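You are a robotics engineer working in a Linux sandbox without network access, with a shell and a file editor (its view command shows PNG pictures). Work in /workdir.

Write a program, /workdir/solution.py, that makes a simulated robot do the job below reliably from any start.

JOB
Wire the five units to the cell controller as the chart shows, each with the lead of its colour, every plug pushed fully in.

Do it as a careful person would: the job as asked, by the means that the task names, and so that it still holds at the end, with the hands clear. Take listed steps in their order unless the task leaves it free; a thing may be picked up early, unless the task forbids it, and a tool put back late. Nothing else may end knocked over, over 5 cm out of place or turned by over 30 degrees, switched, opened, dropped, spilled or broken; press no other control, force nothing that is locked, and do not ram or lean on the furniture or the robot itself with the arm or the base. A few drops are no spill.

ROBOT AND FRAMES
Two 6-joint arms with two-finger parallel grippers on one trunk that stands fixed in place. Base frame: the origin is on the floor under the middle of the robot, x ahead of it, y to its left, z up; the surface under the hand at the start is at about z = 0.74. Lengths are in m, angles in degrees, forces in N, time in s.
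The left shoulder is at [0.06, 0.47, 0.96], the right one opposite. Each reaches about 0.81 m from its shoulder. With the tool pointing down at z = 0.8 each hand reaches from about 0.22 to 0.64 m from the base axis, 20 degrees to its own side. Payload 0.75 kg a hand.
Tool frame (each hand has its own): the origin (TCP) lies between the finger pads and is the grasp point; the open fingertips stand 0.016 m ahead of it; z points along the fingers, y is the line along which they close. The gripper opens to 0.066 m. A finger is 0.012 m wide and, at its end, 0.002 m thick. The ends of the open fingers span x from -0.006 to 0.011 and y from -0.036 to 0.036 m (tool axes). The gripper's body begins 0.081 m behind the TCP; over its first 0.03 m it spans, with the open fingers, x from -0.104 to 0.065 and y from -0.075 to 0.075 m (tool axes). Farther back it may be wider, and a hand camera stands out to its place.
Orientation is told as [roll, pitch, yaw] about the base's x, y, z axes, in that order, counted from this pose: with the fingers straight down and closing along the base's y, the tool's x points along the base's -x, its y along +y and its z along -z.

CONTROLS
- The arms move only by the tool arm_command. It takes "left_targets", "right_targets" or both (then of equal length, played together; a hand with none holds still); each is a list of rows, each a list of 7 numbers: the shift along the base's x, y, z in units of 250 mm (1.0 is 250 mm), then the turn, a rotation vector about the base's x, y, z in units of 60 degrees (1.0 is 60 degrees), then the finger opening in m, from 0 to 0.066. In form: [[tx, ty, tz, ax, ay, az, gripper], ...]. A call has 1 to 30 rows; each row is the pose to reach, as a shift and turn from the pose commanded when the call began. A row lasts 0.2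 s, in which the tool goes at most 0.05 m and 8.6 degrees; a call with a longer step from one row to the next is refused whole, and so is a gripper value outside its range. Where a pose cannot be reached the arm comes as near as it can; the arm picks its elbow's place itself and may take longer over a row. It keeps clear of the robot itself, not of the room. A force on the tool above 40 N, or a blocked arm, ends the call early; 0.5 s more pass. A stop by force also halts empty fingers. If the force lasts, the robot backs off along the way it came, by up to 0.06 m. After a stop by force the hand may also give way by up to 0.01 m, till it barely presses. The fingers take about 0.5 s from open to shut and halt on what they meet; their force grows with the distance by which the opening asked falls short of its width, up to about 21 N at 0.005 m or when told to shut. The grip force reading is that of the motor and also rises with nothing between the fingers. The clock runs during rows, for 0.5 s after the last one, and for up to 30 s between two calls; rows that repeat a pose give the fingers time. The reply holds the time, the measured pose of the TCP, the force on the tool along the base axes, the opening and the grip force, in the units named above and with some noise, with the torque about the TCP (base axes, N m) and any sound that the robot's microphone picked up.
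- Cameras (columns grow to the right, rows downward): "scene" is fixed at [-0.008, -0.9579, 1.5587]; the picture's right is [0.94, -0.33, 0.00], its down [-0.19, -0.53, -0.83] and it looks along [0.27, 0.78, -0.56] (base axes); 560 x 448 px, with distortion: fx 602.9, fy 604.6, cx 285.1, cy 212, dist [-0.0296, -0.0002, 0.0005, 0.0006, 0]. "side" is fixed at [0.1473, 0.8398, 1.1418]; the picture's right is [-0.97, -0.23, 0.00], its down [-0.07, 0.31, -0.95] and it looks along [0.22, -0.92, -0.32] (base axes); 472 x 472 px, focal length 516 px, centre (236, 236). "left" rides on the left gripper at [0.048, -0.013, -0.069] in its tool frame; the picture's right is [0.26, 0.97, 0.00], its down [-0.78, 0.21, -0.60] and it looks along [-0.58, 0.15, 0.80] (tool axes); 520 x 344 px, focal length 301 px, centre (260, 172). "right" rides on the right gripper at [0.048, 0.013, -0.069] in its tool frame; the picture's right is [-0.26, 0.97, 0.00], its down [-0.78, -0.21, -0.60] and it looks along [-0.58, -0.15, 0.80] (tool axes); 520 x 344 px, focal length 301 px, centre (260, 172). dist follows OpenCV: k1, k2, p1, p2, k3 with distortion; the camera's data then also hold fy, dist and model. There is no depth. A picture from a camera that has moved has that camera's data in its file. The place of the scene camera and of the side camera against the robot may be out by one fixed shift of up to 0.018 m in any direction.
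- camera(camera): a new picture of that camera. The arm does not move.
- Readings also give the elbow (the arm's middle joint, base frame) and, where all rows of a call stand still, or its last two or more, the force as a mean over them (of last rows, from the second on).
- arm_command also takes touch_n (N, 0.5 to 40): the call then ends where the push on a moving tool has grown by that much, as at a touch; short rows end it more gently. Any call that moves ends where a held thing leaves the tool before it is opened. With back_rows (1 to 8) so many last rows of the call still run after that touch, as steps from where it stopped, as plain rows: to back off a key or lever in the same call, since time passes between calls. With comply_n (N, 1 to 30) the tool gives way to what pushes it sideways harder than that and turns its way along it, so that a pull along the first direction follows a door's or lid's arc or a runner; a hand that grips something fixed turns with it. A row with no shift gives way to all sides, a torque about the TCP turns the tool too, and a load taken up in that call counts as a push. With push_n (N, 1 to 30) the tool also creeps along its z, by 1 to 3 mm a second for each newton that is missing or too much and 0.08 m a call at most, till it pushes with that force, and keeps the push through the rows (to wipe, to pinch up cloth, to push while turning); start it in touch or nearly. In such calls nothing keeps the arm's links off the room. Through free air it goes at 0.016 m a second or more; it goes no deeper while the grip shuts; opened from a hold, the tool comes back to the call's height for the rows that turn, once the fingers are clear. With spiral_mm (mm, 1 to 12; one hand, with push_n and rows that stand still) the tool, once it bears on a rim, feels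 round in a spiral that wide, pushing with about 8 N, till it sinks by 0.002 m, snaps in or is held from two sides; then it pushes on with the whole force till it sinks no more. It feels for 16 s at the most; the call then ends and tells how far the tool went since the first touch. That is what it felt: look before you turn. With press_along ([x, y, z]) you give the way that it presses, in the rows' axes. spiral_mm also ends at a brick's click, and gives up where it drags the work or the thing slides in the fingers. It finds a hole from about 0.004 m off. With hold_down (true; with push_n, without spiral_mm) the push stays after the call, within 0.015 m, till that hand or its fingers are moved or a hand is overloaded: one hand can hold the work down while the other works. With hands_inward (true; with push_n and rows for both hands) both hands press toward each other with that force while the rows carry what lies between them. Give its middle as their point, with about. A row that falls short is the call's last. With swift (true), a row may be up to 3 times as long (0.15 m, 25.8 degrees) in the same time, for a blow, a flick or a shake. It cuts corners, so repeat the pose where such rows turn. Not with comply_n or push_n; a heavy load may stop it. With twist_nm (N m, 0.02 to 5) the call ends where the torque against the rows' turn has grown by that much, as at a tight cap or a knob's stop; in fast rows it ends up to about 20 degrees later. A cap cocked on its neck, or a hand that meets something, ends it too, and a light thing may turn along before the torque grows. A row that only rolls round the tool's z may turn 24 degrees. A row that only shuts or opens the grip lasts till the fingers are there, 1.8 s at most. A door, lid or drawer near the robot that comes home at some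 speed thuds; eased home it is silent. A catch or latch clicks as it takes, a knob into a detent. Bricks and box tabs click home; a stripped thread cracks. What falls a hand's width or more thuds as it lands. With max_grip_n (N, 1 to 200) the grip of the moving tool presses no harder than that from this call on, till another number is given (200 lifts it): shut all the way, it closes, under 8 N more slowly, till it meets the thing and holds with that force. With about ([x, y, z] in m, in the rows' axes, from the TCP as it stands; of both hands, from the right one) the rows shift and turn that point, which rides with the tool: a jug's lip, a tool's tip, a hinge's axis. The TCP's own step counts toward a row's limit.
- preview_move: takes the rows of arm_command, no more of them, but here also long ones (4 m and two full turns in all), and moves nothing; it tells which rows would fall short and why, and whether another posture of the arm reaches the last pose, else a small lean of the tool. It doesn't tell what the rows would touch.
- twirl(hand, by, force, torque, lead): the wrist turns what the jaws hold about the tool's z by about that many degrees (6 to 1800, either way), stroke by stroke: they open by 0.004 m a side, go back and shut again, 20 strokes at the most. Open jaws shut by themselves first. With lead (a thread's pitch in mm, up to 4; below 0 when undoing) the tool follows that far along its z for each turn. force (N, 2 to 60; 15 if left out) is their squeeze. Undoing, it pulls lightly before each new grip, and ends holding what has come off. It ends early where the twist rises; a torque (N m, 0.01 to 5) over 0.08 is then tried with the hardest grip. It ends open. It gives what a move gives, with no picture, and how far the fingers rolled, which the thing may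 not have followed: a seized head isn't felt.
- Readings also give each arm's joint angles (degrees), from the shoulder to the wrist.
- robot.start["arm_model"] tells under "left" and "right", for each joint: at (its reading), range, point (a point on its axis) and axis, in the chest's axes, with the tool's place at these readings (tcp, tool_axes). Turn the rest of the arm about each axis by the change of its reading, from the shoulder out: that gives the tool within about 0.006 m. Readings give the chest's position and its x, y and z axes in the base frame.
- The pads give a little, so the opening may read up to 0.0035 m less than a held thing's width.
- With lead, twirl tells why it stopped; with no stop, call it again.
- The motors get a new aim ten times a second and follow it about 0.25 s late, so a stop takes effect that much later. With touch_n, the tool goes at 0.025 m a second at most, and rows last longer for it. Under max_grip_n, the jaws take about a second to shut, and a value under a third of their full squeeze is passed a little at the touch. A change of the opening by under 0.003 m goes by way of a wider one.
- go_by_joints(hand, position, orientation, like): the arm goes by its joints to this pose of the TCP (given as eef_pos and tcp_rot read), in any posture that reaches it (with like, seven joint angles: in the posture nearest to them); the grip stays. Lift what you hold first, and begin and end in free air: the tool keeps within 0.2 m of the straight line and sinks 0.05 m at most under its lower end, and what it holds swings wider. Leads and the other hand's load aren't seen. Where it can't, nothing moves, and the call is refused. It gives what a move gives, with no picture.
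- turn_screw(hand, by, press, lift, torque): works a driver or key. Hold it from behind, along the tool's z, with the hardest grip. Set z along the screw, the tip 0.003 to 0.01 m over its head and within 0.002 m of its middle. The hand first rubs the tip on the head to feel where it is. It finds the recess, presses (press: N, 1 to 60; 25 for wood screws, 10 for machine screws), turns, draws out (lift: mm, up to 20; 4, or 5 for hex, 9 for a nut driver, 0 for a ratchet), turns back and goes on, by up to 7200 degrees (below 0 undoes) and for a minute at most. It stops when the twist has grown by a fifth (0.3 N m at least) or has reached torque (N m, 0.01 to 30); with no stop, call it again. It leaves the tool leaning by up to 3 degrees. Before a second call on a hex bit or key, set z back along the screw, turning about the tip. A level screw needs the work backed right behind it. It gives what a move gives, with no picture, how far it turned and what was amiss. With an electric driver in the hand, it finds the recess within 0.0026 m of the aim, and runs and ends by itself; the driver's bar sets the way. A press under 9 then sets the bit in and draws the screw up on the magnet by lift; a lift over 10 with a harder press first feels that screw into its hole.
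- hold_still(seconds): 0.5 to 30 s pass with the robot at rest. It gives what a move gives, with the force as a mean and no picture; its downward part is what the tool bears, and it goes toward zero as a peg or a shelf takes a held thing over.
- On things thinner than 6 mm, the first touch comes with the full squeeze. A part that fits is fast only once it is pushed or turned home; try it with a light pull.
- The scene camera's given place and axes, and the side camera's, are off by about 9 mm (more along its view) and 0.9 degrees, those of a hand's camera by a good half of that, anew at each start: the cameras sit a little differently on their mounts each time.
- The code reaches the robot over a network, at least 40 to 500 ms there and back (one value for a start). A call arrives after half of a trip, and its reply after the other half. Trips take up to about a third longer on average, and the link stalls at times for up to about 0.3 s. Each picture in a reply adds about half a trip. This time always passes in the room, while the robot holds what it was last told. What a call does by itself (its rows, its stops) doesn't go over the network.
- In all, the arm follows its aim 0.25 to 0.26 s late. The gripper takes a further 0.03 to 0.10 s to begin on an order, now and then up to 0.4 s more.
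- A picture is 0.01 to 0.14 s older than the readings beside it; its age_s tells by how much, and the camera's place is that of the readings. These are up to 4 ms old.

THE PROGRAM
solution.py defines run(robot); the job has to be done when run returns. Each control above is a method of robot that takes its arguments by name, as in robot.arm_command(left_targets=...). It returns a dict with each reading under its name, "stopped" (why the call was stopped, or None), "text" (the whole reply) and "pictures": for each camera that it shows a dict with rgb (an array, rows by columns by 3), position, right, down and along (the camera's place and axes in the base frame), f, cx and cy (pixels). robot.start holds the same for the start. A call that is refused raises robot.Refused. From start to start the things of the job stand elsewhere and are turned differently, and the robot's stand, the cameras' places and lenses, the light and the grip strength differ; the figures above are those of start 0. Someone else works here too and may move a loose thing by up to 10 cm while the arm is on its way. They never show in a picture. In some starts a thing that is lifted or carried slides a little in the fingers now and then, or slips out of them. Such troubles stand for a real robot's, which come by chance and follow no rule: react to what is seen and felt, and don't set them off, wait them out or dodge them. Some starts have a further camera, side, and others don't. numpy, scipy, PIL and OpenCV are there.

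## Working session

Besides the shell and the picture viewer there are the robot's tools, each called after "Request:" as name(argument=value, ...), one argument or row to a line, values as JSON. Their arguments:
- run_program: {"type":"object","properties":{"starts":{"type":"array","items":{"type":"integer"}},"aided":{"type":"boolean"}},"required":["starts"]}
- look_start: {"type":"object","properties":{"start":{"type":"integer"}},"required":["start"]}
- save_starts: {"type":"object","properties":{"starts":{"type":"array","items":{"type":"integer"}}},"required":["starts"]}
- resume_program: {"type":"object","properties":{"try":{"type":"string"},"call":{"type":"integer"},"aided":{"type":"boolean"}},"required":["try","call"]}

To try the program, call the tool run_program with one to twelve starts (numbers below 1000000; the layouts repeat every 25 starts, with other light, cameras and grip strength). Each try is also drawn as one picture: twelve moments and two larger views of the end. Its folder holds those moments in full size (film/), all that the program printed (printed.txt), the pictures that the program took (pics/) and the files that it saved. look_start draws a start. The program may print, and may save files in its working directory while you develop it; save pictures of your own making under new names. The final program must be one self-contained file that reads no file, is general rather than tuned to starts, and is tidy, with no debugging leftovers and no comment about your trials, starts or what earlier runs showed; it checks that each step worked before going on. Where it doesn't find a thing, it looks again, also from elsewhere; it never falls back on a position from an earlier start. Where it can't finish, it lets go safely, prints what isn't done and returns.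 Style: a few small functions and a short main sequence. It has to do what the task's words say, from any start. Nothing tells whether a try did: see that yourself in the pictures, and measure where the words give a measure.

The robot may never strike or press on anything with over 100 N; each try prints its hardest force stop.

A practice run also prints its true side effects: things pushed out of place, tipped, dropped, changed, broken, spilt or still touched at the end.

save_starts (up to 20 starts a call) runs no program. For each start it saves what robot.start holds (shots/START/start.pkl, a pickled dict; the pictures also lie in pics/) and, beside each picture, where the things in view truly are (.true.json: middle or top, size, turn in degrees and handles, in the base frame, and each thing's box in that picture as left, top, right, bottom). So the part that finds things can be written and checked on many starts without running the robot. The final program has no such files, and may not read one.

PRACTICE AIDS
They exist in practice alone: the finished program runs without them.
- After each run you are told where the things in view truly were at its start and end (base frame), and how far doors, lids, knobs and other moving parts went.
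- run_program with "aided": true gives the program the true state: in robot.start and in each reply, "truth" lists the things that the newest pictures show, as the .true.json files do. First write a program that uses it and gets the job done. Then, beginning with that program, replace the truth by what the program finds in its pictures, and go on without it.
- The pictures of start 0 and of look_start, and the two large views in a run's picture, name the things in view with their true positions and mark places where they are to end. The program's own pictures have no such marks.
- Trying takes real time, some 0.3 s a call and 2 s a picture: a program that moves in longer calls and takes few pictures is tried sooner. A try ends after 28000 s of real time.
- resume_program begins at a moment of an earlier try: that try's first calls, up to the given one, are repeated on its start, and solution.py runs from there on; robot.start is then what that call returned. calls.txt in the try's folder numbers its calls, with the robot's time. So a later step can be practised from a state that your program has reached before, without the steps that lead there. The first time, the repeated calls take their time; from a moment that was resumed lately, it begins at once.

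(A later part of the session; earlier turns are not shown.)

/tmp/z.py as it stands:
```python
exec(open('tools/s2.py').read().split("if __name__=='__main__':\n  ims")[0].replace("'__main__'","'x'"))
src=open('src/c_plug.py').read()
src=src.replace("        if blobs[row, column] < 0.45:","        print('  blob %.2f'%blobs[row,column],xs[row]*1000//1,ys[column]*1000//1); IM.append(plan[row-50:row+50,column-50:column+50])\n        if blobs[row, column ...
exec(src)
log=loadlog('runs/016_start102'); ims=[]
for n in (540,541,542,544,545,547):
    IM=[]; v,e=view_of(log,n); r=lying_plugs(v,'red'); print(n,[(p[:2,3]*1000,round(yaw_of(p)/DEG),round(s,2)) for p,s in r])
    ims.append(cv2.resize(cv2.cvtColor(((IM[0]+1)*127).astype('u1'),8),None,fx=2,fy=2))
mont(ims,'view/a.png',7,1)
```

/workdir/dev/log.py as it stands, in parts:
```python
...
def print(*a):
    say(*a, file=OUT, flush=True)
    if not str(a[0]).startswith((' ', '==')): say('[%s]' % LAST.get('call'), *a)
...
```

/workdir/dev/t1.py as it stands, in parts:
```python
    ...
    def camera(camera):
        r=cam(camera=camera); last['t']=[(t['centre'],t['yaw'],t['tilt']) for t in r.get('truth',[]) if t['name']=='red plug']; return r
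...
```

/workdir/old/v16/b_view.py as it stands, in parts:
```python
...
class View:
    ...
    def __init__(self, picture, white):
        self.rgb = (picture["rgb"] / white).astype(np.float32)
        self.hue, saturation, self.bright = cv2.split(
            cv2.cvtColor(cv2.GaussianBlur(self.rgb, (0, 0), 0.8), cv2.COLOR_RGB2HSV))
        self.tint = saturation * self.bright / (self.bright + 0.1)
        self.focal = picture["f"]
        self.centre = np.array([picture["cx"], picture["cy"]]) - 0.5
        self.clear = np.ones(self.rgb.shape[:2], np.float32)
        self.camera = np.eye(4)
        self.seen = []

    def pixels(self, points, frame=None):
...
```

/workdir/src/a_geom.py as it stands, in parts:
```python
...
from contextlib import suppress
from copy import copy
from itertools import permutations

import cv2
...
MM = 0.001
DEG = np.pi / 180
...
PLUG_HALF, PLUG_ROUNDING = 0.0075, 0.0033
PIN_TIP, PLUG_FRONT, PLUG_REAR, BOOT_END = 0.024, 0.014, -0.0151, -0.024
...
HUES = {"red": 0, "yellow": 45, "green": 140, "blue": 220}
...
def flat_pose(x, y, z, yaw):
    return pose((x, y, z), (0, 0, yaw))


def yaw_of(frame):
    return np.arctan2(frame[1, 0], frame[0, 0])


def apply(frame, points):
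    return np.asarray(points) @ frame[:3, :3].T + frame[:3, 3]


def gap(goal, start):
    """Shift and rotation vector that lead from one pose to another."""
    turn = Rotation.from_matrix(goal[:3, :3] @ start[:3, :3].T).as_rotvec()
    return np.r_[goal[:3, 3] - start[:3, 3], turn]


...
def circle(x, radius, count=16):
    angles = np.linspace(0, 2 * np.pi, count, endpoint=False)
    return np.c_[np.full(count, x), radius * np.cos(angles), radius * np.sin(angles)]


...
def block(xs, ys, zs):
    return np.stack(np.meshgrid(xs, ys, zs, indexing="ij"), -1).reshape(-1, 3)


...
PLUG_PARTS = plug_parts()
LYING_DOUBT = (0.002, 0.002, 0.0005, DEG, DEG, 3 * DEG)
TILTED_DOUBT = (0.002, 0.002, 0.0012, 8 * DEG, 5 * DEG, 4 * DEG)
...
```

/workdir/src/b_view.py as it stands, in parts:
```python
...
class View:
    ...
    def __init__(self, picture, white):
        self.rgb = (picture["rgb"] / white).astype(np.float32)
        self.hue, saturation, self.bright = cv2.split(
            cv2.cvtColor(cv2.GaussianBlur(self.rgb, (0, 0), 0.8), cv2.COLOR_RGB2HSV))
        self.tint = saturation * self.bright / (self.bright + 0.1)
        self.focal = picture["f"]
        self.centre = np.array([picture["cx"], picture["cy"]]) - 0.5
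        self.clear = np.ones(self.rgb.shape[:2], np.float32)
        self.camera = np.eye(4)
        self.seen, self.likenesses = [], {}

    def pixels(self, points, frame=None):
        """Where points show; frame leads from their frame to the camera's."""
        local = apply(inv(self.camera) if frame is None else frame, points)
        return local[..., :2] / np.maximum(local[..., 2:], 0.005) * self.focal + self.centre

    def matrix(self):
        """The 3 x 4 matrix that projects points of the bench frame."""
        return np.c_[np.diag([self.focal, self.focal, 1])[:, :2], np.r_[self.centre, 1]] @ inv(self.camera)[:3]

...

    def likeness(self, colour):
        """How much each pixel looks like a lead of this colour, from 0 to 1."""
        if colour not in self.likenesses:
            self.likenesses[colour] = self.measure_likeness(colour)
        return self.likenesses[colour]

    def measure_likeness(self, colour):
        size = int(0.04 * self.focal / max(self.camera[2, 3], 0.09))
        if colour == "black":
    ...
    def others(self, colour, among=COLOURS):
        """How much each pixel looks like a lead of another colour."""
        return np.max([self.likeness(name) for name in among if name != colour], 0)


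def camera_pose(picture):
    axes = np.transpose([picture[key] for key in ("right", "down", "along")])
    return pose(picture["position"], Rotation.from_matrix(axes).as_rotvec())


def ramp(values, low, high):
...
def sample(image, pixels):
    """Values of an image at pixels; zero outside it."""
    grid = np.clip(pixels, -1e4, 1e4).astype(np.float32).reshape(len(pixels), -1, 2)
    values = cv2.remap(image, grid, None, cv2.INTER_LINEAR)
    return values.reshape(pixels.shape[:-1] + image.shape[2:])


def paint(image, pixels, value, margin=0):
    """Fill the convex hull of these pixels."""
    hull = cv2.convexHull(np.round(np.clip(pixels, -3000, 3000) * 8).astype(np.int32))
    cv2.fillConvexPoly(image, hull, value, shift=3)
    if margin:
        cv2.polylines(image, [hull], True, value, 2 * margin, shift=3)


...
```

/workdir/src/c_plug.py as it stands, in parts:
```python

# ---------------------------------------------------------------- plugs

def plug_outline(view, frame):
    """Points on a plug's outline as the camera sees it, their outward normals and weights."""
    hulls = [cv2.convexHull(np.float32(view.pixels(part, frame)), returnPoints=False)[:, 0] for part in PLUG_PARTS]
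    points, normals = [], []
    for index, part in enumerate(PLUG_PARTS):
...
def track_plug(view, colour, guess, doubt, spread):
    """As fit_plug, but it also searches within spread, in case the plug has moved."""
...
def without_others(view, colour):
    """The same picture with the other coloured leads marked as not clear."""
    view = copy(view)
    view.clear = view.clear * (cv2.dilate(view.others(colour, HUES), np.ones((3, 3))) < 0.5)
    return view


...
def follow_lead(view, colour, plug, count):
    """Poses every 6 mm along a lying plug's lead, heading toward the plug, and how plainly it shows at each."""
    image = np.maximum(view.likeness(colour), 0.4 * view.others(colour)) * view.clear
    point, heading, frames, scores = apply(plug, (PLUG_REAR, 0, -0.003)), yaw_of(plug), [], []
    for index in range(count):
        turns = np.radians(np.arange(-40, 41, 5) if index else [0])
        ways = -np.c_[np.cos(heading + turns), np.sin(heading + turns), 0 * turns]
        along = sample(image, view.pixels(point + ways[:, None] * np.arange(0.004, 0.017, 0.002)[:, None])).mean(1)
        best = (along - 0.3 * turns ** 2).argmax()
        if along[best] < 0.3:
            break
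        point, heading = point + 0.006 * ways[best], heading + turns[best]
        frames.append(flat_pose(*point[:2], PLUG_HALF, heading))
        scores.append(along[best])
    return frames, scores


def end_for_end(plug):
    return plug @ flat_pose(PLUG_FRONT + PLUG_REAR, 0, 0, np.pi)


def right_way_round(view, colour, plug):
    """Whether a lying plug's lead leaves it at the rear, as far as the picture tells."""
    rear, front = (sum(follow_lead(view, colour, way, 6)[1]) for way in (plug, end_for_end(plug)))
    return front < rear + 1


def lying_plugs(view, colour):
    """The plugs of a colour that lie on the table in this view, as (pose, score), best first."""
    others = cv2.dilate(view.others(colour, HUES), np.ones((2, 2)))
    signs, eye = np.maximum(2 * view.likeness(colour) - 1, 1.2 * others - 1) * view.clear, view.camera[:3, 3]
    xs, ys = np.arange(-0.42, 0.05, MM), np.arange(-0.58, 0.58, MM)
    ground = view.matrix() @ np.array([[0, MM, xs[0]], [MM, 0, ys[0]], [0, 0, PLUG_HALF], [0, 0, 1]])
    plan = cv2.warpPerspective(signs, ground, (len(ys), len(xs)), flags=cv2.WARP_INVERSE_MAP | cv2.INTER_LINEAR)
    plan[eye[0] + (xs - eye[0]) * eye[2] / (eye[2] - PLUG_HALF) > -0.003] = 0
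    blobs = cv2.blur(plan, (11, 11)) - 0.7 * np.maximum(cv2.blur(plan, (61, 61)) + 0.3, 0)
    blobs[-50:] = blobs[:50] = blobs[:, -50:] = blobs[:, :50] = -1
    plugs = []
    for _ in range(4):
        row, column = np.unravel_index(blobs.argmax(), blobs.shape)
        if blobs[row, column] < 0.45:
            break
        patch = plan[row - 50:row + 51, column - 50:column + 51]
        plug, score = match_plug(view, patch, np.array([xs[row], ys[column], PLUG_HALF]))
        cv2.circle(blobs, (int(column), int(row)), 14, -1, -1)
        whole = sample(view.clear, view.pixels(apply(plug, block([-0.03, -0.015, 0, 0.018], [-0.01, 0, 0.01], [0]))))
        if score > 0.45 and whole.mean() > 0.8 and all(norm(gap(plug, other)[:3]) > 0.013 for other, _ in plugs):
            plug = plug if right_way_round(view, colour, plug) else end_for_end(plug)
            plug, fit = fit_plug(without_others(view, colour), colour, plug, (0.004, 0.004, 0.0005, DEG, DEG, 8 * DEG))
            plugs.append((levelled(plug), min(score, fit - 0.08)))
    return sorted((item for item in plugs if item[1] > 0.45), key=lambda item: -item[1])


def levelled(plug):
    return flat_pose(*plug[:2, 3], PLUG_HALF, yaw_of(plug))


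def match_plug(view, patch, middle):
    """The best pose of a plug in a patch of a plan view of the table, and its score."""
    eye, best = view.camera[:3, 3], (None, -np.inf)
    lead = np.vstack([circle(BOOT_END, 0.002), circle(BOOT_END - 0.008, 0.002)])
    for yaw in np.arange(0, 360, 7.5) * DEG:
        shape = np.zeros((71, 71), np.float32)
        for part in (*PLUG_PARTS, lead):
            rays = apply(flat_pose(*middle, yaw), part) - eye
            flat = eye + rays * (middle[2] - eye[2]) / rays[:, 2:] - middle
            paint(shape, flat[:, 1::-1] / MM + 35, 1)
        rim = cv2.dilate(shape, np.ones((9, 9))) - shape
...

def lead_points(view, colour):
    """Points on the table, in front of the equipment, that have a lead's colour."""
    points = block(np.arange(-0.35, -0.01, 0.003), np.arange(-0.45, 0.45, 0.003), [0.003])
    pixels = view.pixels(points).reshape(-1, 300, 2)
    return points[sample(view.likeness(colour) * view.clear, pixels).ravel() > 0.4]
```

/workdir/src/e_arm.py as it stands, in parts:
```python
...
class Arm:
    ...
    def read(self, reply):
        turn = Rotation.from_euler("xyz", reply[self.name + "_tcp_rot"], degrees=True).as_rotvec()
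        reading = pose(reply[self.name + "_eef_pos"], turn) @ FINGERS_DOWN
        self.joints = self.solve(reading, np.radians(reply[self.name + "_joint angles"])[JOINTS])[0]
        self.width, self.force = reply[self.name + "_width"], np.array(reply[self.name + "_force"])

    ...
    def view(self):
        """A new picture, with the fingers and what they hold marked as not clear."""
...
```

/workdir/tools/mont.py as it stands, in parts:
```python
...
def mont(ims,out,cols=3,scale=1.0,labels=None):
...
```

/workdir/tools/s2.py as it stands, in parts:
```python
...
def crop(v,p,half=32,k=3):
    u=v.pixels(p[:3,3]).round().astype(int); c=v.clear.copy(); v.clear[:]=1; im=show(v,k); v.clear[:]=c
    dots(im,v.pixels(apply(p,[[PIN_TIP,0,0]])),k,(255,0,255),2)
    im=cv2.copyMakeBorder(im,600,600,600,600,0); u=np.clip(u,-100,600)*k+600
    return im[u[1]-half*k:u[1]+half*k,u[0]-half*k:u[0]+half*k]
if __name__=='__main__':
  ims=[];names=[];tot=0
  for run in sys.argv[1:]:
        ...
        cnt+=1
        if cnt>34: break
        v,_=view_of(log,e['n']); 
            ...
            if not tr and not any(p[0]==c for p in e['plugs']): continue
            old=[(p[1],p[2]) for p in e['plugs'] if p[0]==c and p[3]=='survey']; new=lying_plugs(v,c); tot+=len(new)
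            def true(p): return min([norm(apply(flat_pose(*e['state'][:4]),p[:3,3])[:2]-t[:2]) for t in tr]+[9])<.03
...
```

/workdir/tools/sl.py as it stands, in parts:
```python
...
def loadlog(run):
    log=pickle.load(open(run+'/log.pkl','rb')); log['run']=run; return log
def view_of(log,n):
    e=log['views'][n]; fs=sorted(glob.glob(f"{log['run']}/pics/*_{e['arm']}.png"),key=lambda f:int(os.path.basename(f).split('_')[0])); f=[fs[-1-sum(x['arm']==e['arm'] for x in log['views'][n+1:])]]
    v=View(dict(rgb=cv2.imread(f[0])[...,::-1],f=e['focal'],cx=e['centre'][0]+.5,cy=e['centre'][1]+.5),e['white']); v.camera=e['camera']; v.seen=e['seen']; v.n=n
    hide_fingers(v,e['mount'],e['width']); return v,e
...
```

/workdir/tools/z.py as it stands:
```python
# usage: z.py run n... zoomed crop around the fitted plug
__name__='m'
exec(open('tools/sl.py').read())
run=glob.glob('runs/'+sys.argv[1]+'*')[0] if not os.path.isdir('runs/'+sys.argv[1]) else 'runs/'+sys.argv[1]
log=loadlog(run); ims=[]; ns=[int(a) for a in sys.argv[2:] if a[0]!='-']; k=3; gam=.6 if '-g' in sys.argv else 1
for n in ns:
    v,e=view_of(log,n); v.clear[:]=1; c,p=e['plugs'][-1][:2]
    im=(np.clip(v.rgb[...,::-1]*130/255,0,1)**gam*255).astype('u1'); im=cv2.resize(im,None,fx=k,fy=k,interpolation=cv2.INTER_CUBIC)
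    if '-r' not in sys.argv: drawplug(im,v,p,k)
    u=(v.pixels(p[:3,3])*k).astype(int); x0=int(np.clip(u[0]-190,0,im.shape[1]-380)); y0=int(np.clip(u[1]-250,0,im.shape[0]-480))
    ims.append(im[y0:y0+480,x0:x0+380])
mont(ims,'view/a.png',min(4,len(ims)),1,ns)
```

View /workdir/view/a.png

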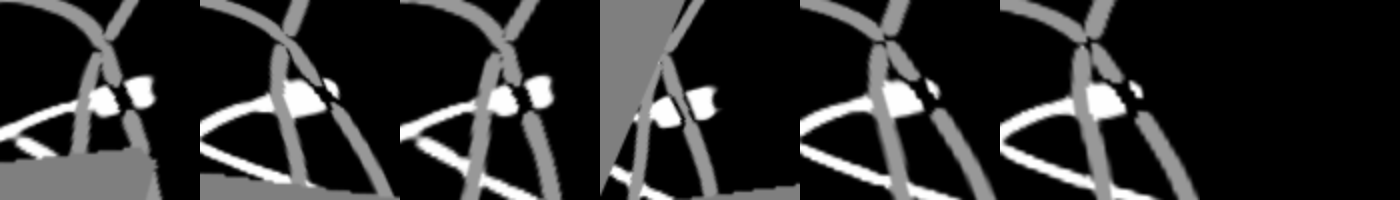

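```bash
cd /workdir; python - <<'E'
p='src/c_plug.py'; s=open(p).read()
s=s.replace('''    others = cv2.dilate(view.others(colour, HUES), np.ones((2, 2)))
    signs, eye = np.maximum(2 * view.likeness(colour) - 1, 1.2 * others - 1) * view.clear, view.camera[:3, 3]
''','''    signs = np.maximum(2 * view.likeness(colour), 1.2 * view.covered(colour)) - 1
    signs, eye = signs * view.clear, view.camera[:3, 3]
''')
s=s.replace('''np.maximum(view.likeness(colour), 0.4 * view.others(colour)) * view.clear''','''np.maximum(view.likeness(colour), 0.4 * view.covered(colour)) * view.clear''')
s=s.replace('''    view.clear = view.clear * (cv2.dilate(view.others(colour, HUES), np.ones((3, 3))) < 0.5)''','''    view.clear = view.clear * (cv2.dilate(view.covered(colour), np.ones((3, 3))) < 0.5)''')
open(p,'w').write(s)
p='src/b_view.py'; s=open(p).read()
s=s.replace('''if name != colour], 0)
''','''if name != colour], 0)

    def covered(self, colour):
        """Where other coloured leads show, also where their colour blends with this one."""
        own, others, patch = self.likeness(colour), self.others(colour, HUES), np.ones((7, 7))
        blend = cv2.morphologyEx(np.maximum(own, others), cv2.MORPH_CLOSE, patch) - own
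        return np.maximum(others, np.minimum(blend, cv2.dilate(others, patch, iterations=2)))
''')
open(p,'w').write(s)
E
python /tmp/z.py | grep -v "^  "; time python tools/s2.py 016_start101 016_start102 016_start103 016_start110 016_start111 016_start112 016_start117
```

```text
540 []
541 [(array([-133.5,   44. ]), 101, np.float64(0.51))]
542 []
544 []
545 []
547 []
536 20
real	4m38.095s
user	4m16.105s
sys	0m2.524s
```

View /workdir/view/a.png

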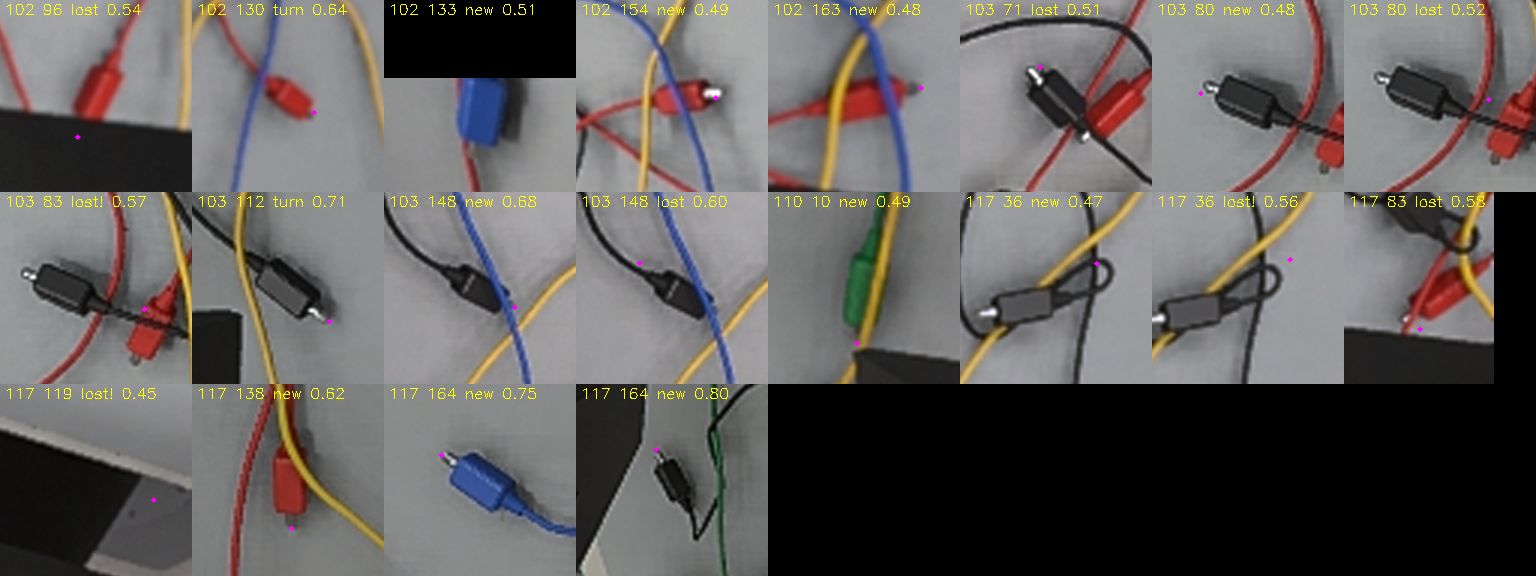

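```bash
cd /workdir; python - <<'E'
p='src/b_view.py'; s=open(p).read()
s=s.replace('''        self.seen, self.likenesses = [], {}
''','''        self.seen = []
''')
s=s.replace('''    def likeness(self, colour):
        """How much each pixel looks like a lead of this colour, from 0 to 1."""
        if colour not in self.likenesses:
            self.likenesses[colour] = self.measure_likeness(colour)
        return self.likenesses[colour]

    def measure_likeness(self, colour):
''','''    @lru_cache(maxsize=10)
    def likeness(self, colour):
        """How much each pixel looks like a lead of this colour, from 0 to 1."""
''')
s=s.replace('''    def covered(self''','''    @lru_cache(maxsize=2)
    def covered(self''')
open(p,'w').write(s)
p='src/a_geom.py'; s=open(p).read()
s=s.replace("from copy import copy\n","from copy import copy\nfrom functools import lru_cache\n")
open(p,'w').write(s)
p='src/c_plug.py'; s=open(p).read()
a=s.index('def lying_plugs'); b=s.index('def lead_points')
s=s[:a]+'''def lying_plugs(view, colour):
    """What may be plugs of a colour that lie on the table in this view, as (pose, score), best first."""
    known, eye = view.clear * (1 - view.covered(colour)), view.camera[:3, 3]
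    xs, ys = np.arange(-0.42, 0.05, MM), np.arange(-0.58, 0.58, MM)
    ground = view.matrix() @ np.array([[0, MM, xs[0]], [MM, 0, ys[0]], [0, 0, PLUG_HALF], [0, 0, 1]])
    plan = cv2.warpPerspective(np.dstack([(2 * view.likeness(colour) - 1) * known, known]), ground,
                               (len(ys), len(xs)), flags=cv2.WARP_INVERSE_MAP | cv2.INTER_LINEAR)
    plan[eye[0] + (xs - eye[0]) * eye[2] / (eye[2] - PLUG_HALF) > -0.003] = 0
    blobs = cv2.blur(plan[..., 0], (11, 11)) - 0.7 * np.maximum(cv2.blur(plan[..., 0], (61, 61)) + 0.3, 0)
    blobs[-50:] = blobs[:50] = blobs[:, -50:] = blobs[:, :50] = -1
    plugs = []
    for _ in range(4):
        row, column = np.unravel_index(blobs.argmax(), blobs.shape)
        if blobs[row, column] < 0.4:
            break
        patch = plan[row - 50:row + 51, column - 50:column + 51]
        plug, score = match_plug(view, patch, np.array([xs[row], ys[column], PLUG_HALF]))
        cv2.circle(blobs, (int(column), int(row)), 14, -1, -1)
        whole = sample(view.clear, view.pixels(apply(plug, block([-0.03, -0.015, 0, 0.018], [-0.01, 0, 0.01], [0]))))
        if score > FAINT and whole.mean() > 0.8 and all(norm(gap(plug, other)[:3]) > 0.013 for other, _ in plugs):
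            plug = plug if right_way_round(view, colour, plug) else end_for_end(plug)
            plug, fit = track_plug(without_others(view, colour), colour, plug, FAR_DOUBT, (0.006, 0, 0, 0, 0, 0))
            plugs.append((levelled(plug), min(score, fit - 0.08)))
    return sorted((item for item in plugs if item[1] > FAINT), key=lambda item: -item[1])


def levelled(plug):
    return flat_pose(*plug[:2, 3], PLUG_HALF, yaw_of(plug))


def match_plug(view, patch, middle):
    """The best pose of a plug in a patch of a plan view of the table, and its score."""
    eye, best = view.camera[:3, 3], (None, -np.inf)
    signs, known = cv2.split(patch)
    lead = np.vstack([circle(BOOT_END, 0.002), circle(BOOT_END - 0.008, 0.002)])
    for yaw in np.arange(0, 360, 7.5) * DEG:
        shape = np.zeros((71, 71), np.float32)
        for part in (*PLUG_PARTS, lead):
            rays = apply(flat_pose(*middle, yaw), part) - eye
            flat = eye + rays * (middle[2] - eye[2]) / rays[:, 2:] - middle
            paint(shape, flat[:, 1::-1] / MM + 35, 1)
        pattern = shape - 0.3 * (cv2.dilate(shape, np.ones((9, 9))) - shape)
        scores = cv2.matchTemplate(signs, pattern, cv2.TM_CCORR)
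        scores /= cv2.matchTemplate(0.35 + 0.65 * known, abs(pattern), cv2.TM_CCORR)
        if scores.max() > best[1]:
            row, column = np.unravel_index(scores.argmax(), scores.shape)
            best = flat_pose(*middle + np.array([row - 15, column - 15, 0]) * MM, yaw), scores.max()
    return best


'''+s[b:]
s=s.replace('''# ---------------------------------------------------------------- plugs
''','''# ---------------------------------------------------------------- plugs

# Scores of a plug seen from afar: below FAINT it is dropped, below PLAIN a better one is looked for.
FAINT, PLAIN = 0.33, 0.5

''')
open(p,'w').write(s)
p='src/a_geom.py'; s=open(p).read()
s=s.replace("LYING_DOUBT = (","FAR_DOUBT = (0.004, 0.004, 0.0005, DEG, DEG, 8 * DEG)\nLYING_DOUBT = (")
open(p,'w').write(s)
E
sed -i 's/if cnt>34: break/if cnt>30: break/' tools/s2.py; time python tools/s2.py 016_start102 016_start103 016_start110 016_start112 016_start117
```

```text
442 59
real	5m41.897s
user	5m43.174s
sys	0m2.764s
```

View /workdir/view/a.png

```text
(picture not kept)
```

```bash
cd /workdir; python - <<'E'
p='src/c_plug.py'; s=open(p).read()
a=s.index('def lying_plugs'); b=s.index('def lead_points')
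s=s[:a]+'''def lying_plugs(view, colour, least):
    """The plugs of a colour that lie on the table in this view and score more than least, as (pose, score)."""
    signs = (np.maximum(2 * view.likeness(colour), 1.2 * view.covered(colour)) - 1) * view.clear
    xs, ys, eye = np.arange(-0.4, 0.05, MM), np.arange(-0.56, 0.56, MM), view.camera[:3, 3]
    ground = view.matrix() @ np.array([[0, MM, xs[0]], [MM, 0, ys[0]], [0, 0, PLUG_HALF], [0, 0, 1]])
    plan = cv2.warpPerspective(signs, ground, (len(ys), len(xs)), flags=cv2.WARP_INVERSE_MAP | cv2.INTER_LINEAR)
    plan[eye[0] + (xs - eye[0]) * eye[2] / (eye[2] - PLUG_HALF) > -0.003] = 0
    blobs = cv2.blur(plan, (11, 11)) - 0.7 * np.maximum(cv2.blur(plan, (61, 61)) + 0.3, 0)
    blobs[-50:] = blobs[:50] = blobs[:, -50:] = blobs[:, :50] = -1
    plugs = []
    for _ in range(4):
        row, column = np.unravel_index(blobs.argmax(), blobs.shape)
        if blobs[row, column] < least:
            break
        patch = plan[row - 50:row + 51, column - 50:column + 51]
        plug, score = match_plug(view, patch, np.array([xs[row], ys[column], PLUG_HALF]))
        cv2.circle(blobs, (int(column), int(row)), 14, -1, -1)
        whole = sample(view.clear, view.pixels(apply(plug, block([-0.03, -0.015, 0, 0.018], [-0.01, 0, 0.01], [0]))))
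        if score > least and whole.mean() > 0.8 and all(norm(gap(plug, other)[:3]) > 0.013 for other, _ in plugs):
            plug = plug if right_way_round(view, colour, plug) else end_for_end(plug)
            plug, fit = track_plug(without_others(view, colour), colour, plug, FAR_DOUBT, (0.006, 0, 0, 0, 0, 0))
            plugs.append((levelled(plug), min(score, fit - 0.08)))
    return [(plug, score) for plug, score in plugs if score > least]


def levelled(plug):
    return flat_pose(*plug[:2, 3], PLUG_HALF, yaw_of(plug))


def match_plug(view, patch, middle):
    """The best pose of a plug in a patch of a plan view of the table, and its score."""
    eye, best = view.camera[:3, 3], (None, -np.inf)
    lead = np.vstack([circle(BOOT_END, 0.002), circle(BOOT_END - 0.008, 0.002)])
    for yaw in np.arange(0, 360, 7.5) * DEG:
        shape = np.zeros((71, 71), np.float32)
        for part in (*PLUG_PARTS, lead):
            rays = apply(flat_pose(*middle, yaw), part) - eye
            flat = eye + rays * (middle[2] - eye[2]) / rays[:, 2:] - middle
            paint(shape, flat[:, 1::-1] / MM + 35, 1)
        rim = cv2.dilate(shape, np.ones((9, 9))) - shape
        scores = cv2.matchTemplate(patch, (shape - 0.3 * rim) / (shape + 0.3 * rim).sum(), cv2.TM_CCORR)
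        if scores.max() > best[1]:
            row, column = np.unravel_index(scores.argmax(), scores.shape)
            best = flat_pose(*middle + np.array([row - 15, column - 15, 0]) * MM, yaw), scores.max()
    return best


'''+s[b:]
s=s.replace('''# Scores of a plug seen from afar: below FAINT it is dropped, below PLAIN a better one is looked for.
FAINT, PLAIN = 0.33, 0.5

''','')
open(p,'w').write(s)
E
sed -i 's/new=lying_plugs(v,c)/new=lying_plugs(v,c,.45)/' tools/s2.py; head -12 src/c_plug.py
cat > tools/s3.py <<'E'
# close views: refit and flip test against the logged results
exec(open('tools/s2.py').read().split("if __name__=='__main__':\n  ims")[0].replace("'__main__'","'x'"))
ims=[];names=[];rows=[]
for run in sys.argv[1:]:
    log=loadlog('runs/'+run)
    for e in log['views']:
        for c,p,f,kind,g in e['plugs']:
            if kind!='lying': continue
            v,_=view_of(log,e['n']); p=levelled(p)
            r,fr=[sum(follow_lead(v,c,w,6)[1]) for w in (p,end_for_end(p))]
            like=v.likeness(c)
            def m(xs): 
                px=v.pixels(apply(p,block(xs,[-.001,0,.001],[0]))); return (sample(like,px)*sample(v.clear,px)).mean()
            b,t=m([-.019,-.021,-.023]),m([.018,.020,.022])
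            rows.append((r-fr,b-t))
            if r-fr<1.5 or b-t<.3 or f<.56:
                ims.append(crop(v,p,85,1)); names.append('%s %d %.2f'%(run[-3:],e['n'],f)); print(run,e['n'],c,'fit %.2f lead %.1f %.1f boot %.2f pin %.2f'%(f,r,fr,b,t))
print(len(rows)); mont(ims[:54],'view/a.png',9,1,names)
E
time python tools/s3.py 016_start101 016_start102 016_start103 016_start110 016_start111 016_start112 016_start117
```

```text
# ---------------------------------------------------------------- plugs


def plug_outline(view, frame):
    """Points on a plug's outline as the camera sees it, their outward normals and weights."""
    hulls = [cv2.convexHull(np.float32(view.pixels(part, frame)), returnPoints=False)[:, 0] for part in PLUG_PARTS]
    points, normals = [], []
    for index, part in enumerate(PLUG_PARTS):
        corners = part[np.r_[hulls[index], hulls[index][0]]]
        pixels = view.pixels(corners, frame)
016_start101 7 red fit 0.92 lead 4.6 0.6 boot 1.00 pin 0.74
016_start101 8 red fit 0.91 lead 1.6 0.6 boot 1.00 pin 0.67
016_start101 20 yellow fit 0.95 lead 6.0 2.1 boot 1.00 pin 1.00
016_start101 21 yellow fit 0.93 lead 0.6 0.7 boot 1.00 pin 0.86
016_start101 25 black fit 0.88 lead 4.3 1.2 boot 1.00 pin 1.00
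016_start101 26 black fit 0.79 lead 1.4 1.2 boot 1.00 pin 1.00
016_start101 45 yellow fit 0.91 lead 5.9 1.5 boot 1.00 pin 1.00
016_start101 46 yellow fit 0.80 lead 2.3 0.7 boot 1.00 pin 0.98
016_start101 58 yellow fit 0.93 lead 1.5 0.6 boot 1.00 pin 0.67
016_start101 95 black fit 0.92 lead 3.1 0.6 boot 1.00 pin 0.82
016_start101 96 black fit 0.87 lead 2.3 0.7 boot 1.00 pin 0.89
016_start101 109 blue fit 0.82 lead 1.3 0.0 boot 1.00 pin 0.25
016_start101 114 red fit 0.91 lead 1.3 0.5 boot 1.00 pin 0.37
016_start101 126 blue fit 0.91 lead 1.1 0.4 boot 1.00 pin 0.34
016_start102 7 red fit 0.94 lead 5.3 0.7 boot 1.00 pin 0.84
016_start102 19 black fit 0.92 lead 6.0 1.7 boot 1.00 pin 1.00
016_start102 20 black fit 0.78 lead 2.3 1.3 boot 1.00 pin 1.00
016_start102 24 black fit 0.87 lead 6.0 1.3 boot 1.00 pin 1.00
016_start102 25 black fit 0.76 lead 2.2 1.1 boot 1.00 pin 1.00
016_start102 37 yellow fit 0.89 lead 5.6 0.6 boot 1.00 pin 0.73
016_start102 42 yellow fit 0.93 lead 5.3 1.1 boot 1.00 pin 0.99
016_start102 43 yellow fit 0.91 lead 2.3 1.4 boot 1.00 pin 1.00
016_start102 55 red fit 0.91 lead 2.6 0.7 boot 1.00 pin 0.80
016_start102 59 yellow fit 0.89 lead 5.3 0.7 boot 1.00 pin 0.93
016_start102 97 black fit 0.90 lead 4.3 1.1 boot 1.00 pin 1.00
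016_start102 98 black fit 0.88 lead 2.6 1.2 boot 1.00 pin 1.00
016_start102 120 blue fit 0.93 lead 1.6 0.6 boot 1.00 pin 0.65
016_start102 131 blue fit 0.77 lead 5.1 3.7 boot 0.87 pin 1.00
016_start102 132 blue fit 0.79 lead 2.6 3.3 boot 1.00 pin 1.00
016_start102 136 blue fit 0.78 lead 2.5 3.5 boot 0.99 pin 1.00
016_start102 137 blue fit 0.64 lead 3.7 2.3 boot 1.00 pin 1.00
016_start103 7 red fit 0.91 lead 5.6 0.7 boot 1.00 pin 0.89
016_start103 8 red fit 0.87 lead 0.6 0.6 boot 1.00 pin 0.67
016_start103 19 yellow fit 0.88 lead 5.8 2.6 boot 1.00 pin 1.00
016_start103 20 yellow fit 0.86 lead 0.6 2.1 boot 1.00 pin 1.00
016_start103 36 yellow fit 0.92 lead 4.7 1.2 boot 1.00 pin 0.98
016_start103 79 black fit 0.24 lead 1.8 0.0 boot 1.00 pin 0.00
016_start103 81 black fit 0.65 lead 0.0 6.0 boot 0.45 pin 1.00
016_start103 82 black fit 0.19 lead 0.0 5.6 boot 0.00 pin 0.73
016_start103 85 black fit 0.88 lead 2.3 1.5 boot 1.00 pin 1.00
016_start103 86 black fit 0.18 lead 0.0 0.0 boot 0.30 pin 0.00
016_start103 89 black fit 0.89 lead 3.5 1.7 boot 0.89 pin 1.00
016_start103 90 black fit 0.22 lead 0.0 0.0 boot 0.52 pin 0.00
016_start103 93 black fit 0.88 lead 3.6 0.6 boot 1.00 pin 0.73
016_start103 94 black fit 0.84 lead 2.6 0.5 boot 1.00 pin 0.74
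016_start103 109 blue fit 0.88 lead 0.6 0.6 boot 1.00 pin 0.67
016_start103 113 red fit 0.93 lead 4.2 0.4 boot 0.21 pin 0.49
016_start103 126 blue fit 0.88 lead 0.6 0.5 boot 1.00 pin 0.60
016_start103 137 blue fit 0.94 lead 5.2 1.1 boot 1.00 pin 0.99
016_start103 138 blue fit 0.79 lead 2.6 1.4 boot 1.00 pin 1.00
016_start103 149 black fit 0.59 lead 4.5 6.0 boot 0.21 pin 1.00
016_start103 150 black fit 0.81 lead 1.5 6.0 boot 0.07 pin 1.00
016_start103 154 black fit 0.90 lead 5.4 0.5 boot 1.00 pin 0.72
016_start103 155 black fit 0.85 lead 1.7 0.6 boot 1.00 pin 0.67
016_start110 21 red fit 0.91 lead 5.7 0.7 boot 1.00 pin 0.89
016_start110 22 red fit 0.91 lead 1.7 0.6 boot 1.00 pin 0.67
016_start110 46 black fit 0.91 lead 6.0 1.3 boot 1.00 pin 1.00
016_start110 47 black fit 0.72 lead 2.3 1.4 boot 1.00 pin 1.00
016_start110 64 black fit 0.92 lead 6.0 6.0 boot 1.00 pin 1.00
016_start110 65 black fit 0.85 lead 2.7 5.6 boot 1.00 pin 1.00
016_start110 83 yellow fit 0.92 lead 5.7 0.7 boot 1.00 pin 0.86
016_start110 84 yellow fit 0.87 lead 1.6 0.6 boot 1.00 pin 0.67
016_start110 100 yellow fit 0.87 lead 5.9 1.2 boot 1.00 pin 0.99
016_start110 101 yellow fit 0.89 lead 2.7 1.1 boot 1.00 pin 1.00
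016_start110 113 yellow fit 0.92 lead 1.4 0.6 boot 1.00 pin 0.65
016_start110 151 blue fit 0.86 lead 4.6 0.6 boot 1.00 pin 0.73
016_start110 152 blue fit 0.86 lead 0.6 0.6 boot 1.00 pin 0.67
016_start110 169 red fit 0.88 lead 5.9 1.1 boot 0.53 pin 1.00
016_start110 170 red fit 0.88 lead 1.3 0.6 boot 1.00 pin 0.86
016_start110 185 black fit 0.63 lead 1.0 5.6 boot 0.68 pin 1.00
016_start110 186 black fit 0.72 lead 1.5 5.9 boot 0.28 pin 1.00
016_start110 208 black fit 0.86 lead 0.0 2.3 boot 0.90 pin 1.00
016_start110 209 black fit 0.63 lead 1.1 1.5 boot 0.95 pin 1.00
016_start110 225 blue fit 0.87 lead 1.3 0.6 boot 1.00 pin 0.67
016_start110 238 blue fit 0.89 lead 5.3 2.3 boot 1.00 pin 1.00
016_start110 239 blue fit 0.85 lead 1.7 0.4 boot 1.00 pin 0.43
016_start111 8 red fit 0.80 lead 6.0 1.5 boot 1.00 pin 1.00
016_start111 9 red fit 0.93 lead 1.7 1.1 boot 1.00 pin 0.93
016_start111 20 black fit 0.85 lead 6.0 1.2 boot 1.00 pin 1.00
016_start111 21 black fit 0.71 lead 1.7 1.4 boot 1.00 pin 1.00
016_start111 25 black fit 0.93 lead 5.6 1.1 boot 1.00 pin 0.99
016_start111 26 black fit 0.70 lead 1.7 1.2 boot 1.00 pin 1.00
016_start111 38 yellow fit 0.96 lead 5.6 1.0 boot 1.00 pin 0.75
016_start111 39 yellow fit 0.88 lead 1.3 0.6 boot 1.00 pin 0.67
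016_start111 55 red fit 0.95 lead 6.0 1.1 boot 1.00 pin 0.86
016_start111 56 red fit 0.93 lead 1.4 0.6 boot 1.00 pin 0.66
016_start111 60 yellow fit 0.88 lead 5.6 1.4 boot 1.00 pin 1.00
016_start111 61 yellow fit 0.90 lead 1.6 0.6 boot 1.00 pin 0.66
016_start111 99 black fit 0.88 lead 4.6 0.7 boot 1.00 pin 0.99
016_start111 100 black fit 0.72 lead 2.3 1.1 boot 1.00 pin 0.99
016_start111 113 blue fit 0.81 lead 1.7 0.5 boot 1.00 pin 0.33
016_start111 118 blue fit 0.86 lead 1.3 0.6 boot 1.00 pin 0.67
016_start111 146 blue fit 0.90 lead 5.3 1.2 boot 1.00 pin 0.96
016_start111 159 red fit 0.88 lead 1.6 0.7 boot 1.00 pin 0.98
016_start112 9 blue fit 0.88 lead 0.7 0.0 boot 1.00 pin 0.00
016_start112 25 red fit 0.91 lead 5.3 0.6 boot 1.00 pin 0.71
016_start112 26 red fit 0.90 lead 1.7 0.6 boot 1.00 pin 0.67
016_start112 41 black fit 0.83 lead 5.9 6.0 boot 1.00 pin 1.00
016_start112 42 black fit 0.85 lead 0.5 6.0 boot 1.00 pin 1.00
016_start112 46 black fit 0.91 lead 4.7 1.3 boot 1.00 pin 1.00
016_start112 47 black fit 0.83 lead 1.7 1.3 boot 1.00 pin 1.00
016_start112 60 yellow fit 0.92 lead 0.6 0.5 boot 1.00 pin 0.61
016_start112 64 yellow fit 0.93 lead 4.3 1.1 boot 1.00 pin 0.99
016_start112 65 yellow fit 0.91 lead 0.6 0.7 boot 1.00 pin 0.95
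016_start112 76 yellow fit 0.92 lead 4.1 0.6 boot 1.00 pin 0.81
016_start112 77 yellow fit 0.87 lead 1.7 0.6 boot 1.00 pin 0.74
016_start112 89 green fit 0.92 lead 1.3 0.6 boot 1.00 pin 0.65
016_start112 103 green fit 0.91 lead 0.7 0.4 boot 1.00 pin 0.38
016_start112 114 black fit 0.81 lead 3.2 0.7 boot 1.00 pin 1.00
016_start112 115 black fit 0.83 lead 1.1 0.7 boot 1.00 pin 0.94
016_start112 134 blue fit 0.87 lead 1.3 0.0 boot 1.00 pin 0.00
016_start112 139 blue fit 0.89 lead 5.5 1.5 boot 1.00 pin 1.00
016_start112 140 blue fit 0.91 lead 0.7 0.7 boot 1.00 pin 0.88
016_start112 151 blue fit 0.89 lead 4.2 0.6 boot 1.00 pin 0.80
016_start112 152 blue fit 0.88 lead 1.3 0.6 boot 1.00 pin 0.80
016_start117 18 black fit 0.86 lead 6.0 6.0 boot 1.00 pin 1.00
016_start117 19 black fit 0.72 lead 2.7 6.0 boot 1.00 pin 1.00
016_start117 23 black fit 0.87 lead 5.3 1.3 boot 1.00 pin 1.00
016_start117 24 black fit 0.88 lead 1.7 1.3 boot 1.00 pin 1.00
016_start117 38 yellow fit 0.92 lead 6.0 1.2 boot 1.00 pin 1.00
016_start117 39 yellow fit 0.93 lead 2.6 1.1 boot 1.00 pin 0.95
016_start117 43 yellow fit 0.95 lead 6.0 2.7 boot 1.00 pin 1.00
016_start117 44 yellow fit 0.94 lead 2.7 1.7 boot 1.00 pin 1.00
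016_start117 60 yellow fit 0.60 lead 4.7 0.6 boot 0.03 pin 0.62
016_start117 61 yellow fit 0.68 lead 0.0 0.5 boot 0.28 pin 0.60
016_start117 73 green fit 0.82 lead 1.7 0.5 boot 1.00 pin 0.50
016_start117 85 green fit 0.84 lead 1.7 0.6 boot 1.00 pin 0.67
016_start117 97 black fit 0.63 lead 1.7 6.0 boot 0.97 pin 1.00
016_start117 98 black fit 0.60 lead 0.0 6.0 boot 0.64 pin 1.00
016_start117 120 black fit 0.28 lead 0.0 0.0 boot 0.00 pin 0.00
016_start117 140 red fit 0.88 lead 3.5 0.4 boot 0.08 pin 0.35
016_start117 141 red fit 0.89 lead 1.4 0.4 boot 1.00 pin 0.33
016_start117 153 blue fit 0.89 lead 1.7 0.4 boot 1.00 pin 0.37
016_start117 166 blue fit 0.81 lead 1.6 0.4 boot 1.00 pin 0.37
016_start117 171 blue fit 0.88 lead 1.3 0.7 boot 1.00 pin 1.00
205
real	0m18.214s
user	0m15.197s
sys	0m2.520s
```

View /workdir/view/a.png

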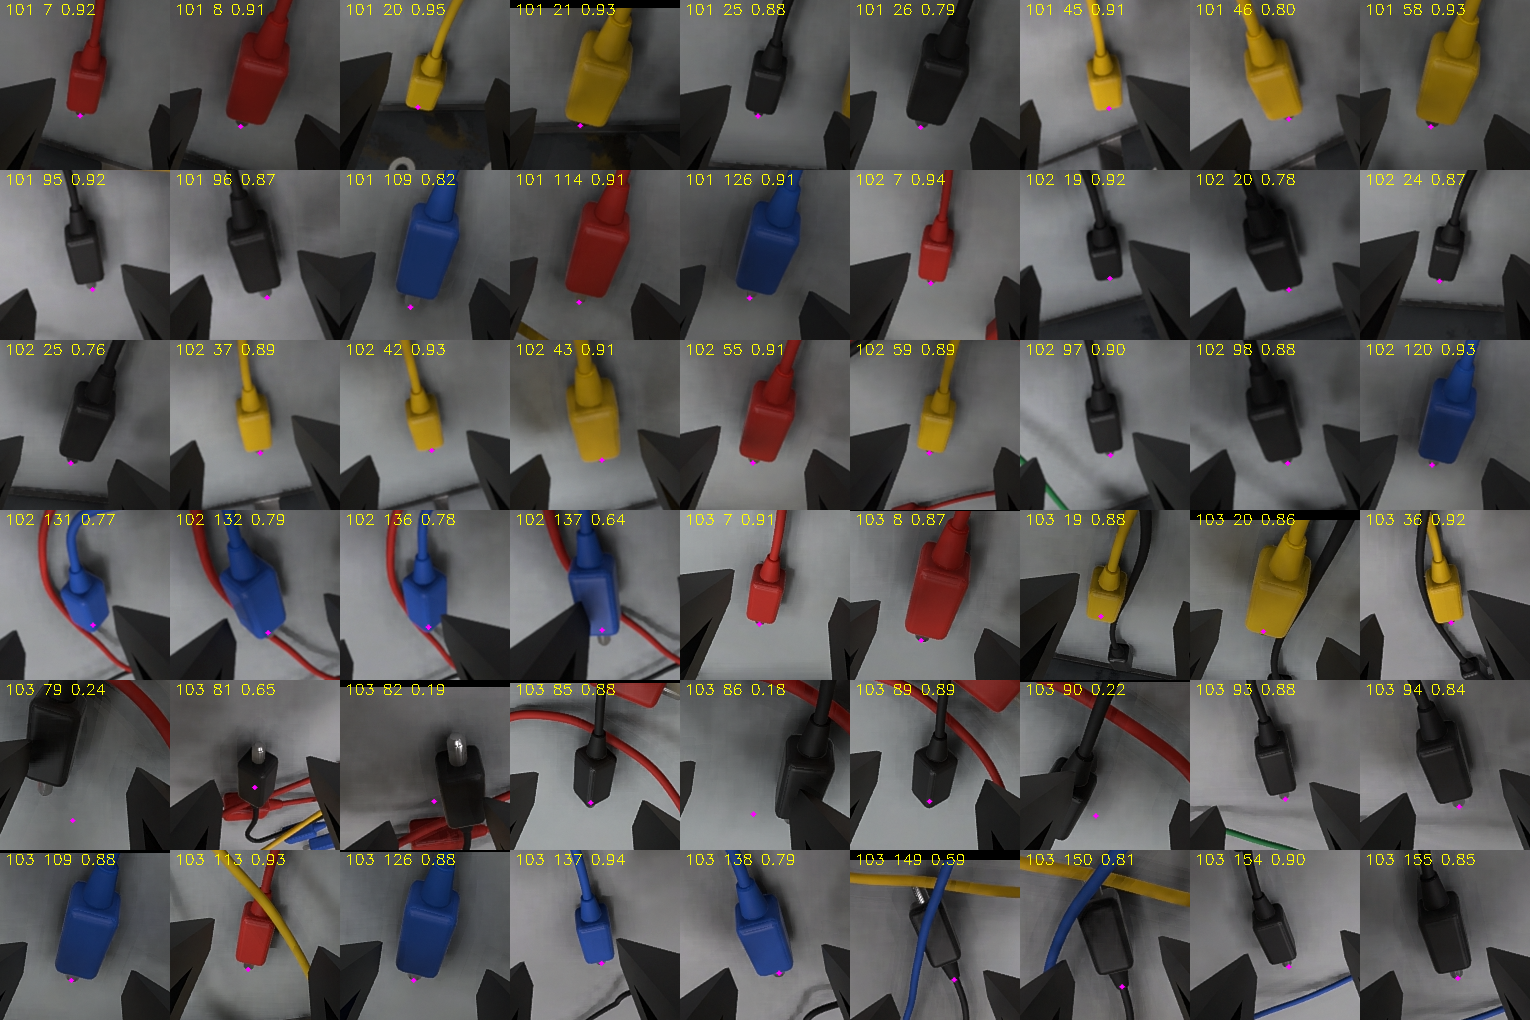

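```bash
cd /workdir; for a in "103 78" "103 85" "103 89" "102 131" "102 132" "102 136"; do set -- $a; grep -A1 " look $2 " runs/016_start$1/log.txt | tail -1 | cut -c1-190; done; python - <<'E'
import re,glob,numpy as np
worst=[]
for f in glob.glob('runs/01[56]_*/log.txt'):
    last=''
    for l in open(f):
        if l.startswith('=='): last=l[:50].strip()
        m=re.match(r'\s+move (\w)\s+\[(.*?)\]',l)
        if m:
            v=np.array(m.group(2).replace('-',' -').split(),float); worst.append((round(np.linalg.norm(v[:3])),round(np.linalg.norm(v[3:])),f[5:17],last))
worst.sort(reverse=True); print(len(worst)); seen=set()
for w in worst:
    if (w[0]//3,w[2]) not in seen and len(seen)<14: seen.add((w[0]//3,w[2])); print(w)
print(sorted(w[1] for w in worst)[-12:])
E
```

```text
   lying black [-91.1 141.2  15.2  -4.2  44.5 -97.4] tip [-98.2 119.9   6.8] 0.89 d [  0.9  -5.8   7.7 -36.1  15.7  19.4] [0.456, 0.072, 0.755] 173.0 70
   lying black [-100.2  147.6   15.7  -21.    49.1  -98.9] tip [-108.2  125.4   11.5] 0.88 d [ -0.6  -5.2   8.2 -46.    7.   10.3] [0.447, 0.077, 0.753] 169.0 81
   lying black [-94.8 141.3  16.1 -27.   45.7 -85.6] tip [-97.2 117.8  11.8] 0.89 d [ -1.7  -6.1   8.6 -47.4   7.4   9.1] [0.454, 0.071, 0.753] -177.0 82
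   lying blue [-207.5   -3.4   12.3  -42.3   18.1  -27. ] tip [-187.1  -15.8    9.6] 0.77 d [  1.   -2.7   4.8 -45.4   4.6   5.8] [0.338, -0.024, 0.752] -125.0 85
   lying blue [-209.1   -8.3    9.7  -32.7   10.6  -33.4] tip [-189.3  -21.9    9.5] 0.79 d [  1.2  -5.    2.2 -33.8   1.4  -3.1] [0.337, -0.028, 0.75] -124.0 90
   lying blue [-207.2   -6.    10.5   45.1   -9.2  -32.6] tip [-187.1  -18.9    8.8] 0.78 d [-3.7  1.5  3.  45.3  3.3 -2.8] [0.339, -0.026, 0.751] -124.0 90
2440
(59, 19, '016_start117', '== next_job t=1148 call 578')
(54, 3, '016_start110', '== next_job t=957 call 558')
(51, 15, '016_start110', '== check_sockets t=1138 call 688')
(46, 22, '016_start117', "== pick t=817 call 384 right ('black', [-341.0, -2")
(38, 3, '016_start110', '== next_job t=1035 call 612')
(37, 171, '016_start117', '== next_job t=822 call 386')
(26, 13, '016_start110', "== pick t=1097 call 656 right ('blue', [-93.0, -11")
(23, 14, '016_start117', "== pick t=1096 call 539 right ('blue', [-202.0, -9")
(23, 4, '016_start110', '== check_sockets t=1138 call 688')
(21, 4, '016_start101', "== pick t=571 call 406 right ('blue', [-163.0, 0.0")
(20, 5, '016_start110', '== check_sockets t=1138 call 688')
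(20, 1, '016_start117', "== pick t=225 call 135 left ('yellow', [-118.0, -1")
(19, 2, '016_start108', "== pick t=368 call 161 left ('yellow', [-76.0, 20.")
(17, 2, '016_start112', "== pick t=238 call 124 right ('black', [-33.0, -49")
[127, 130, 143, 159, 159, 171, 172, 172, 173, 173, 173, 179]
```

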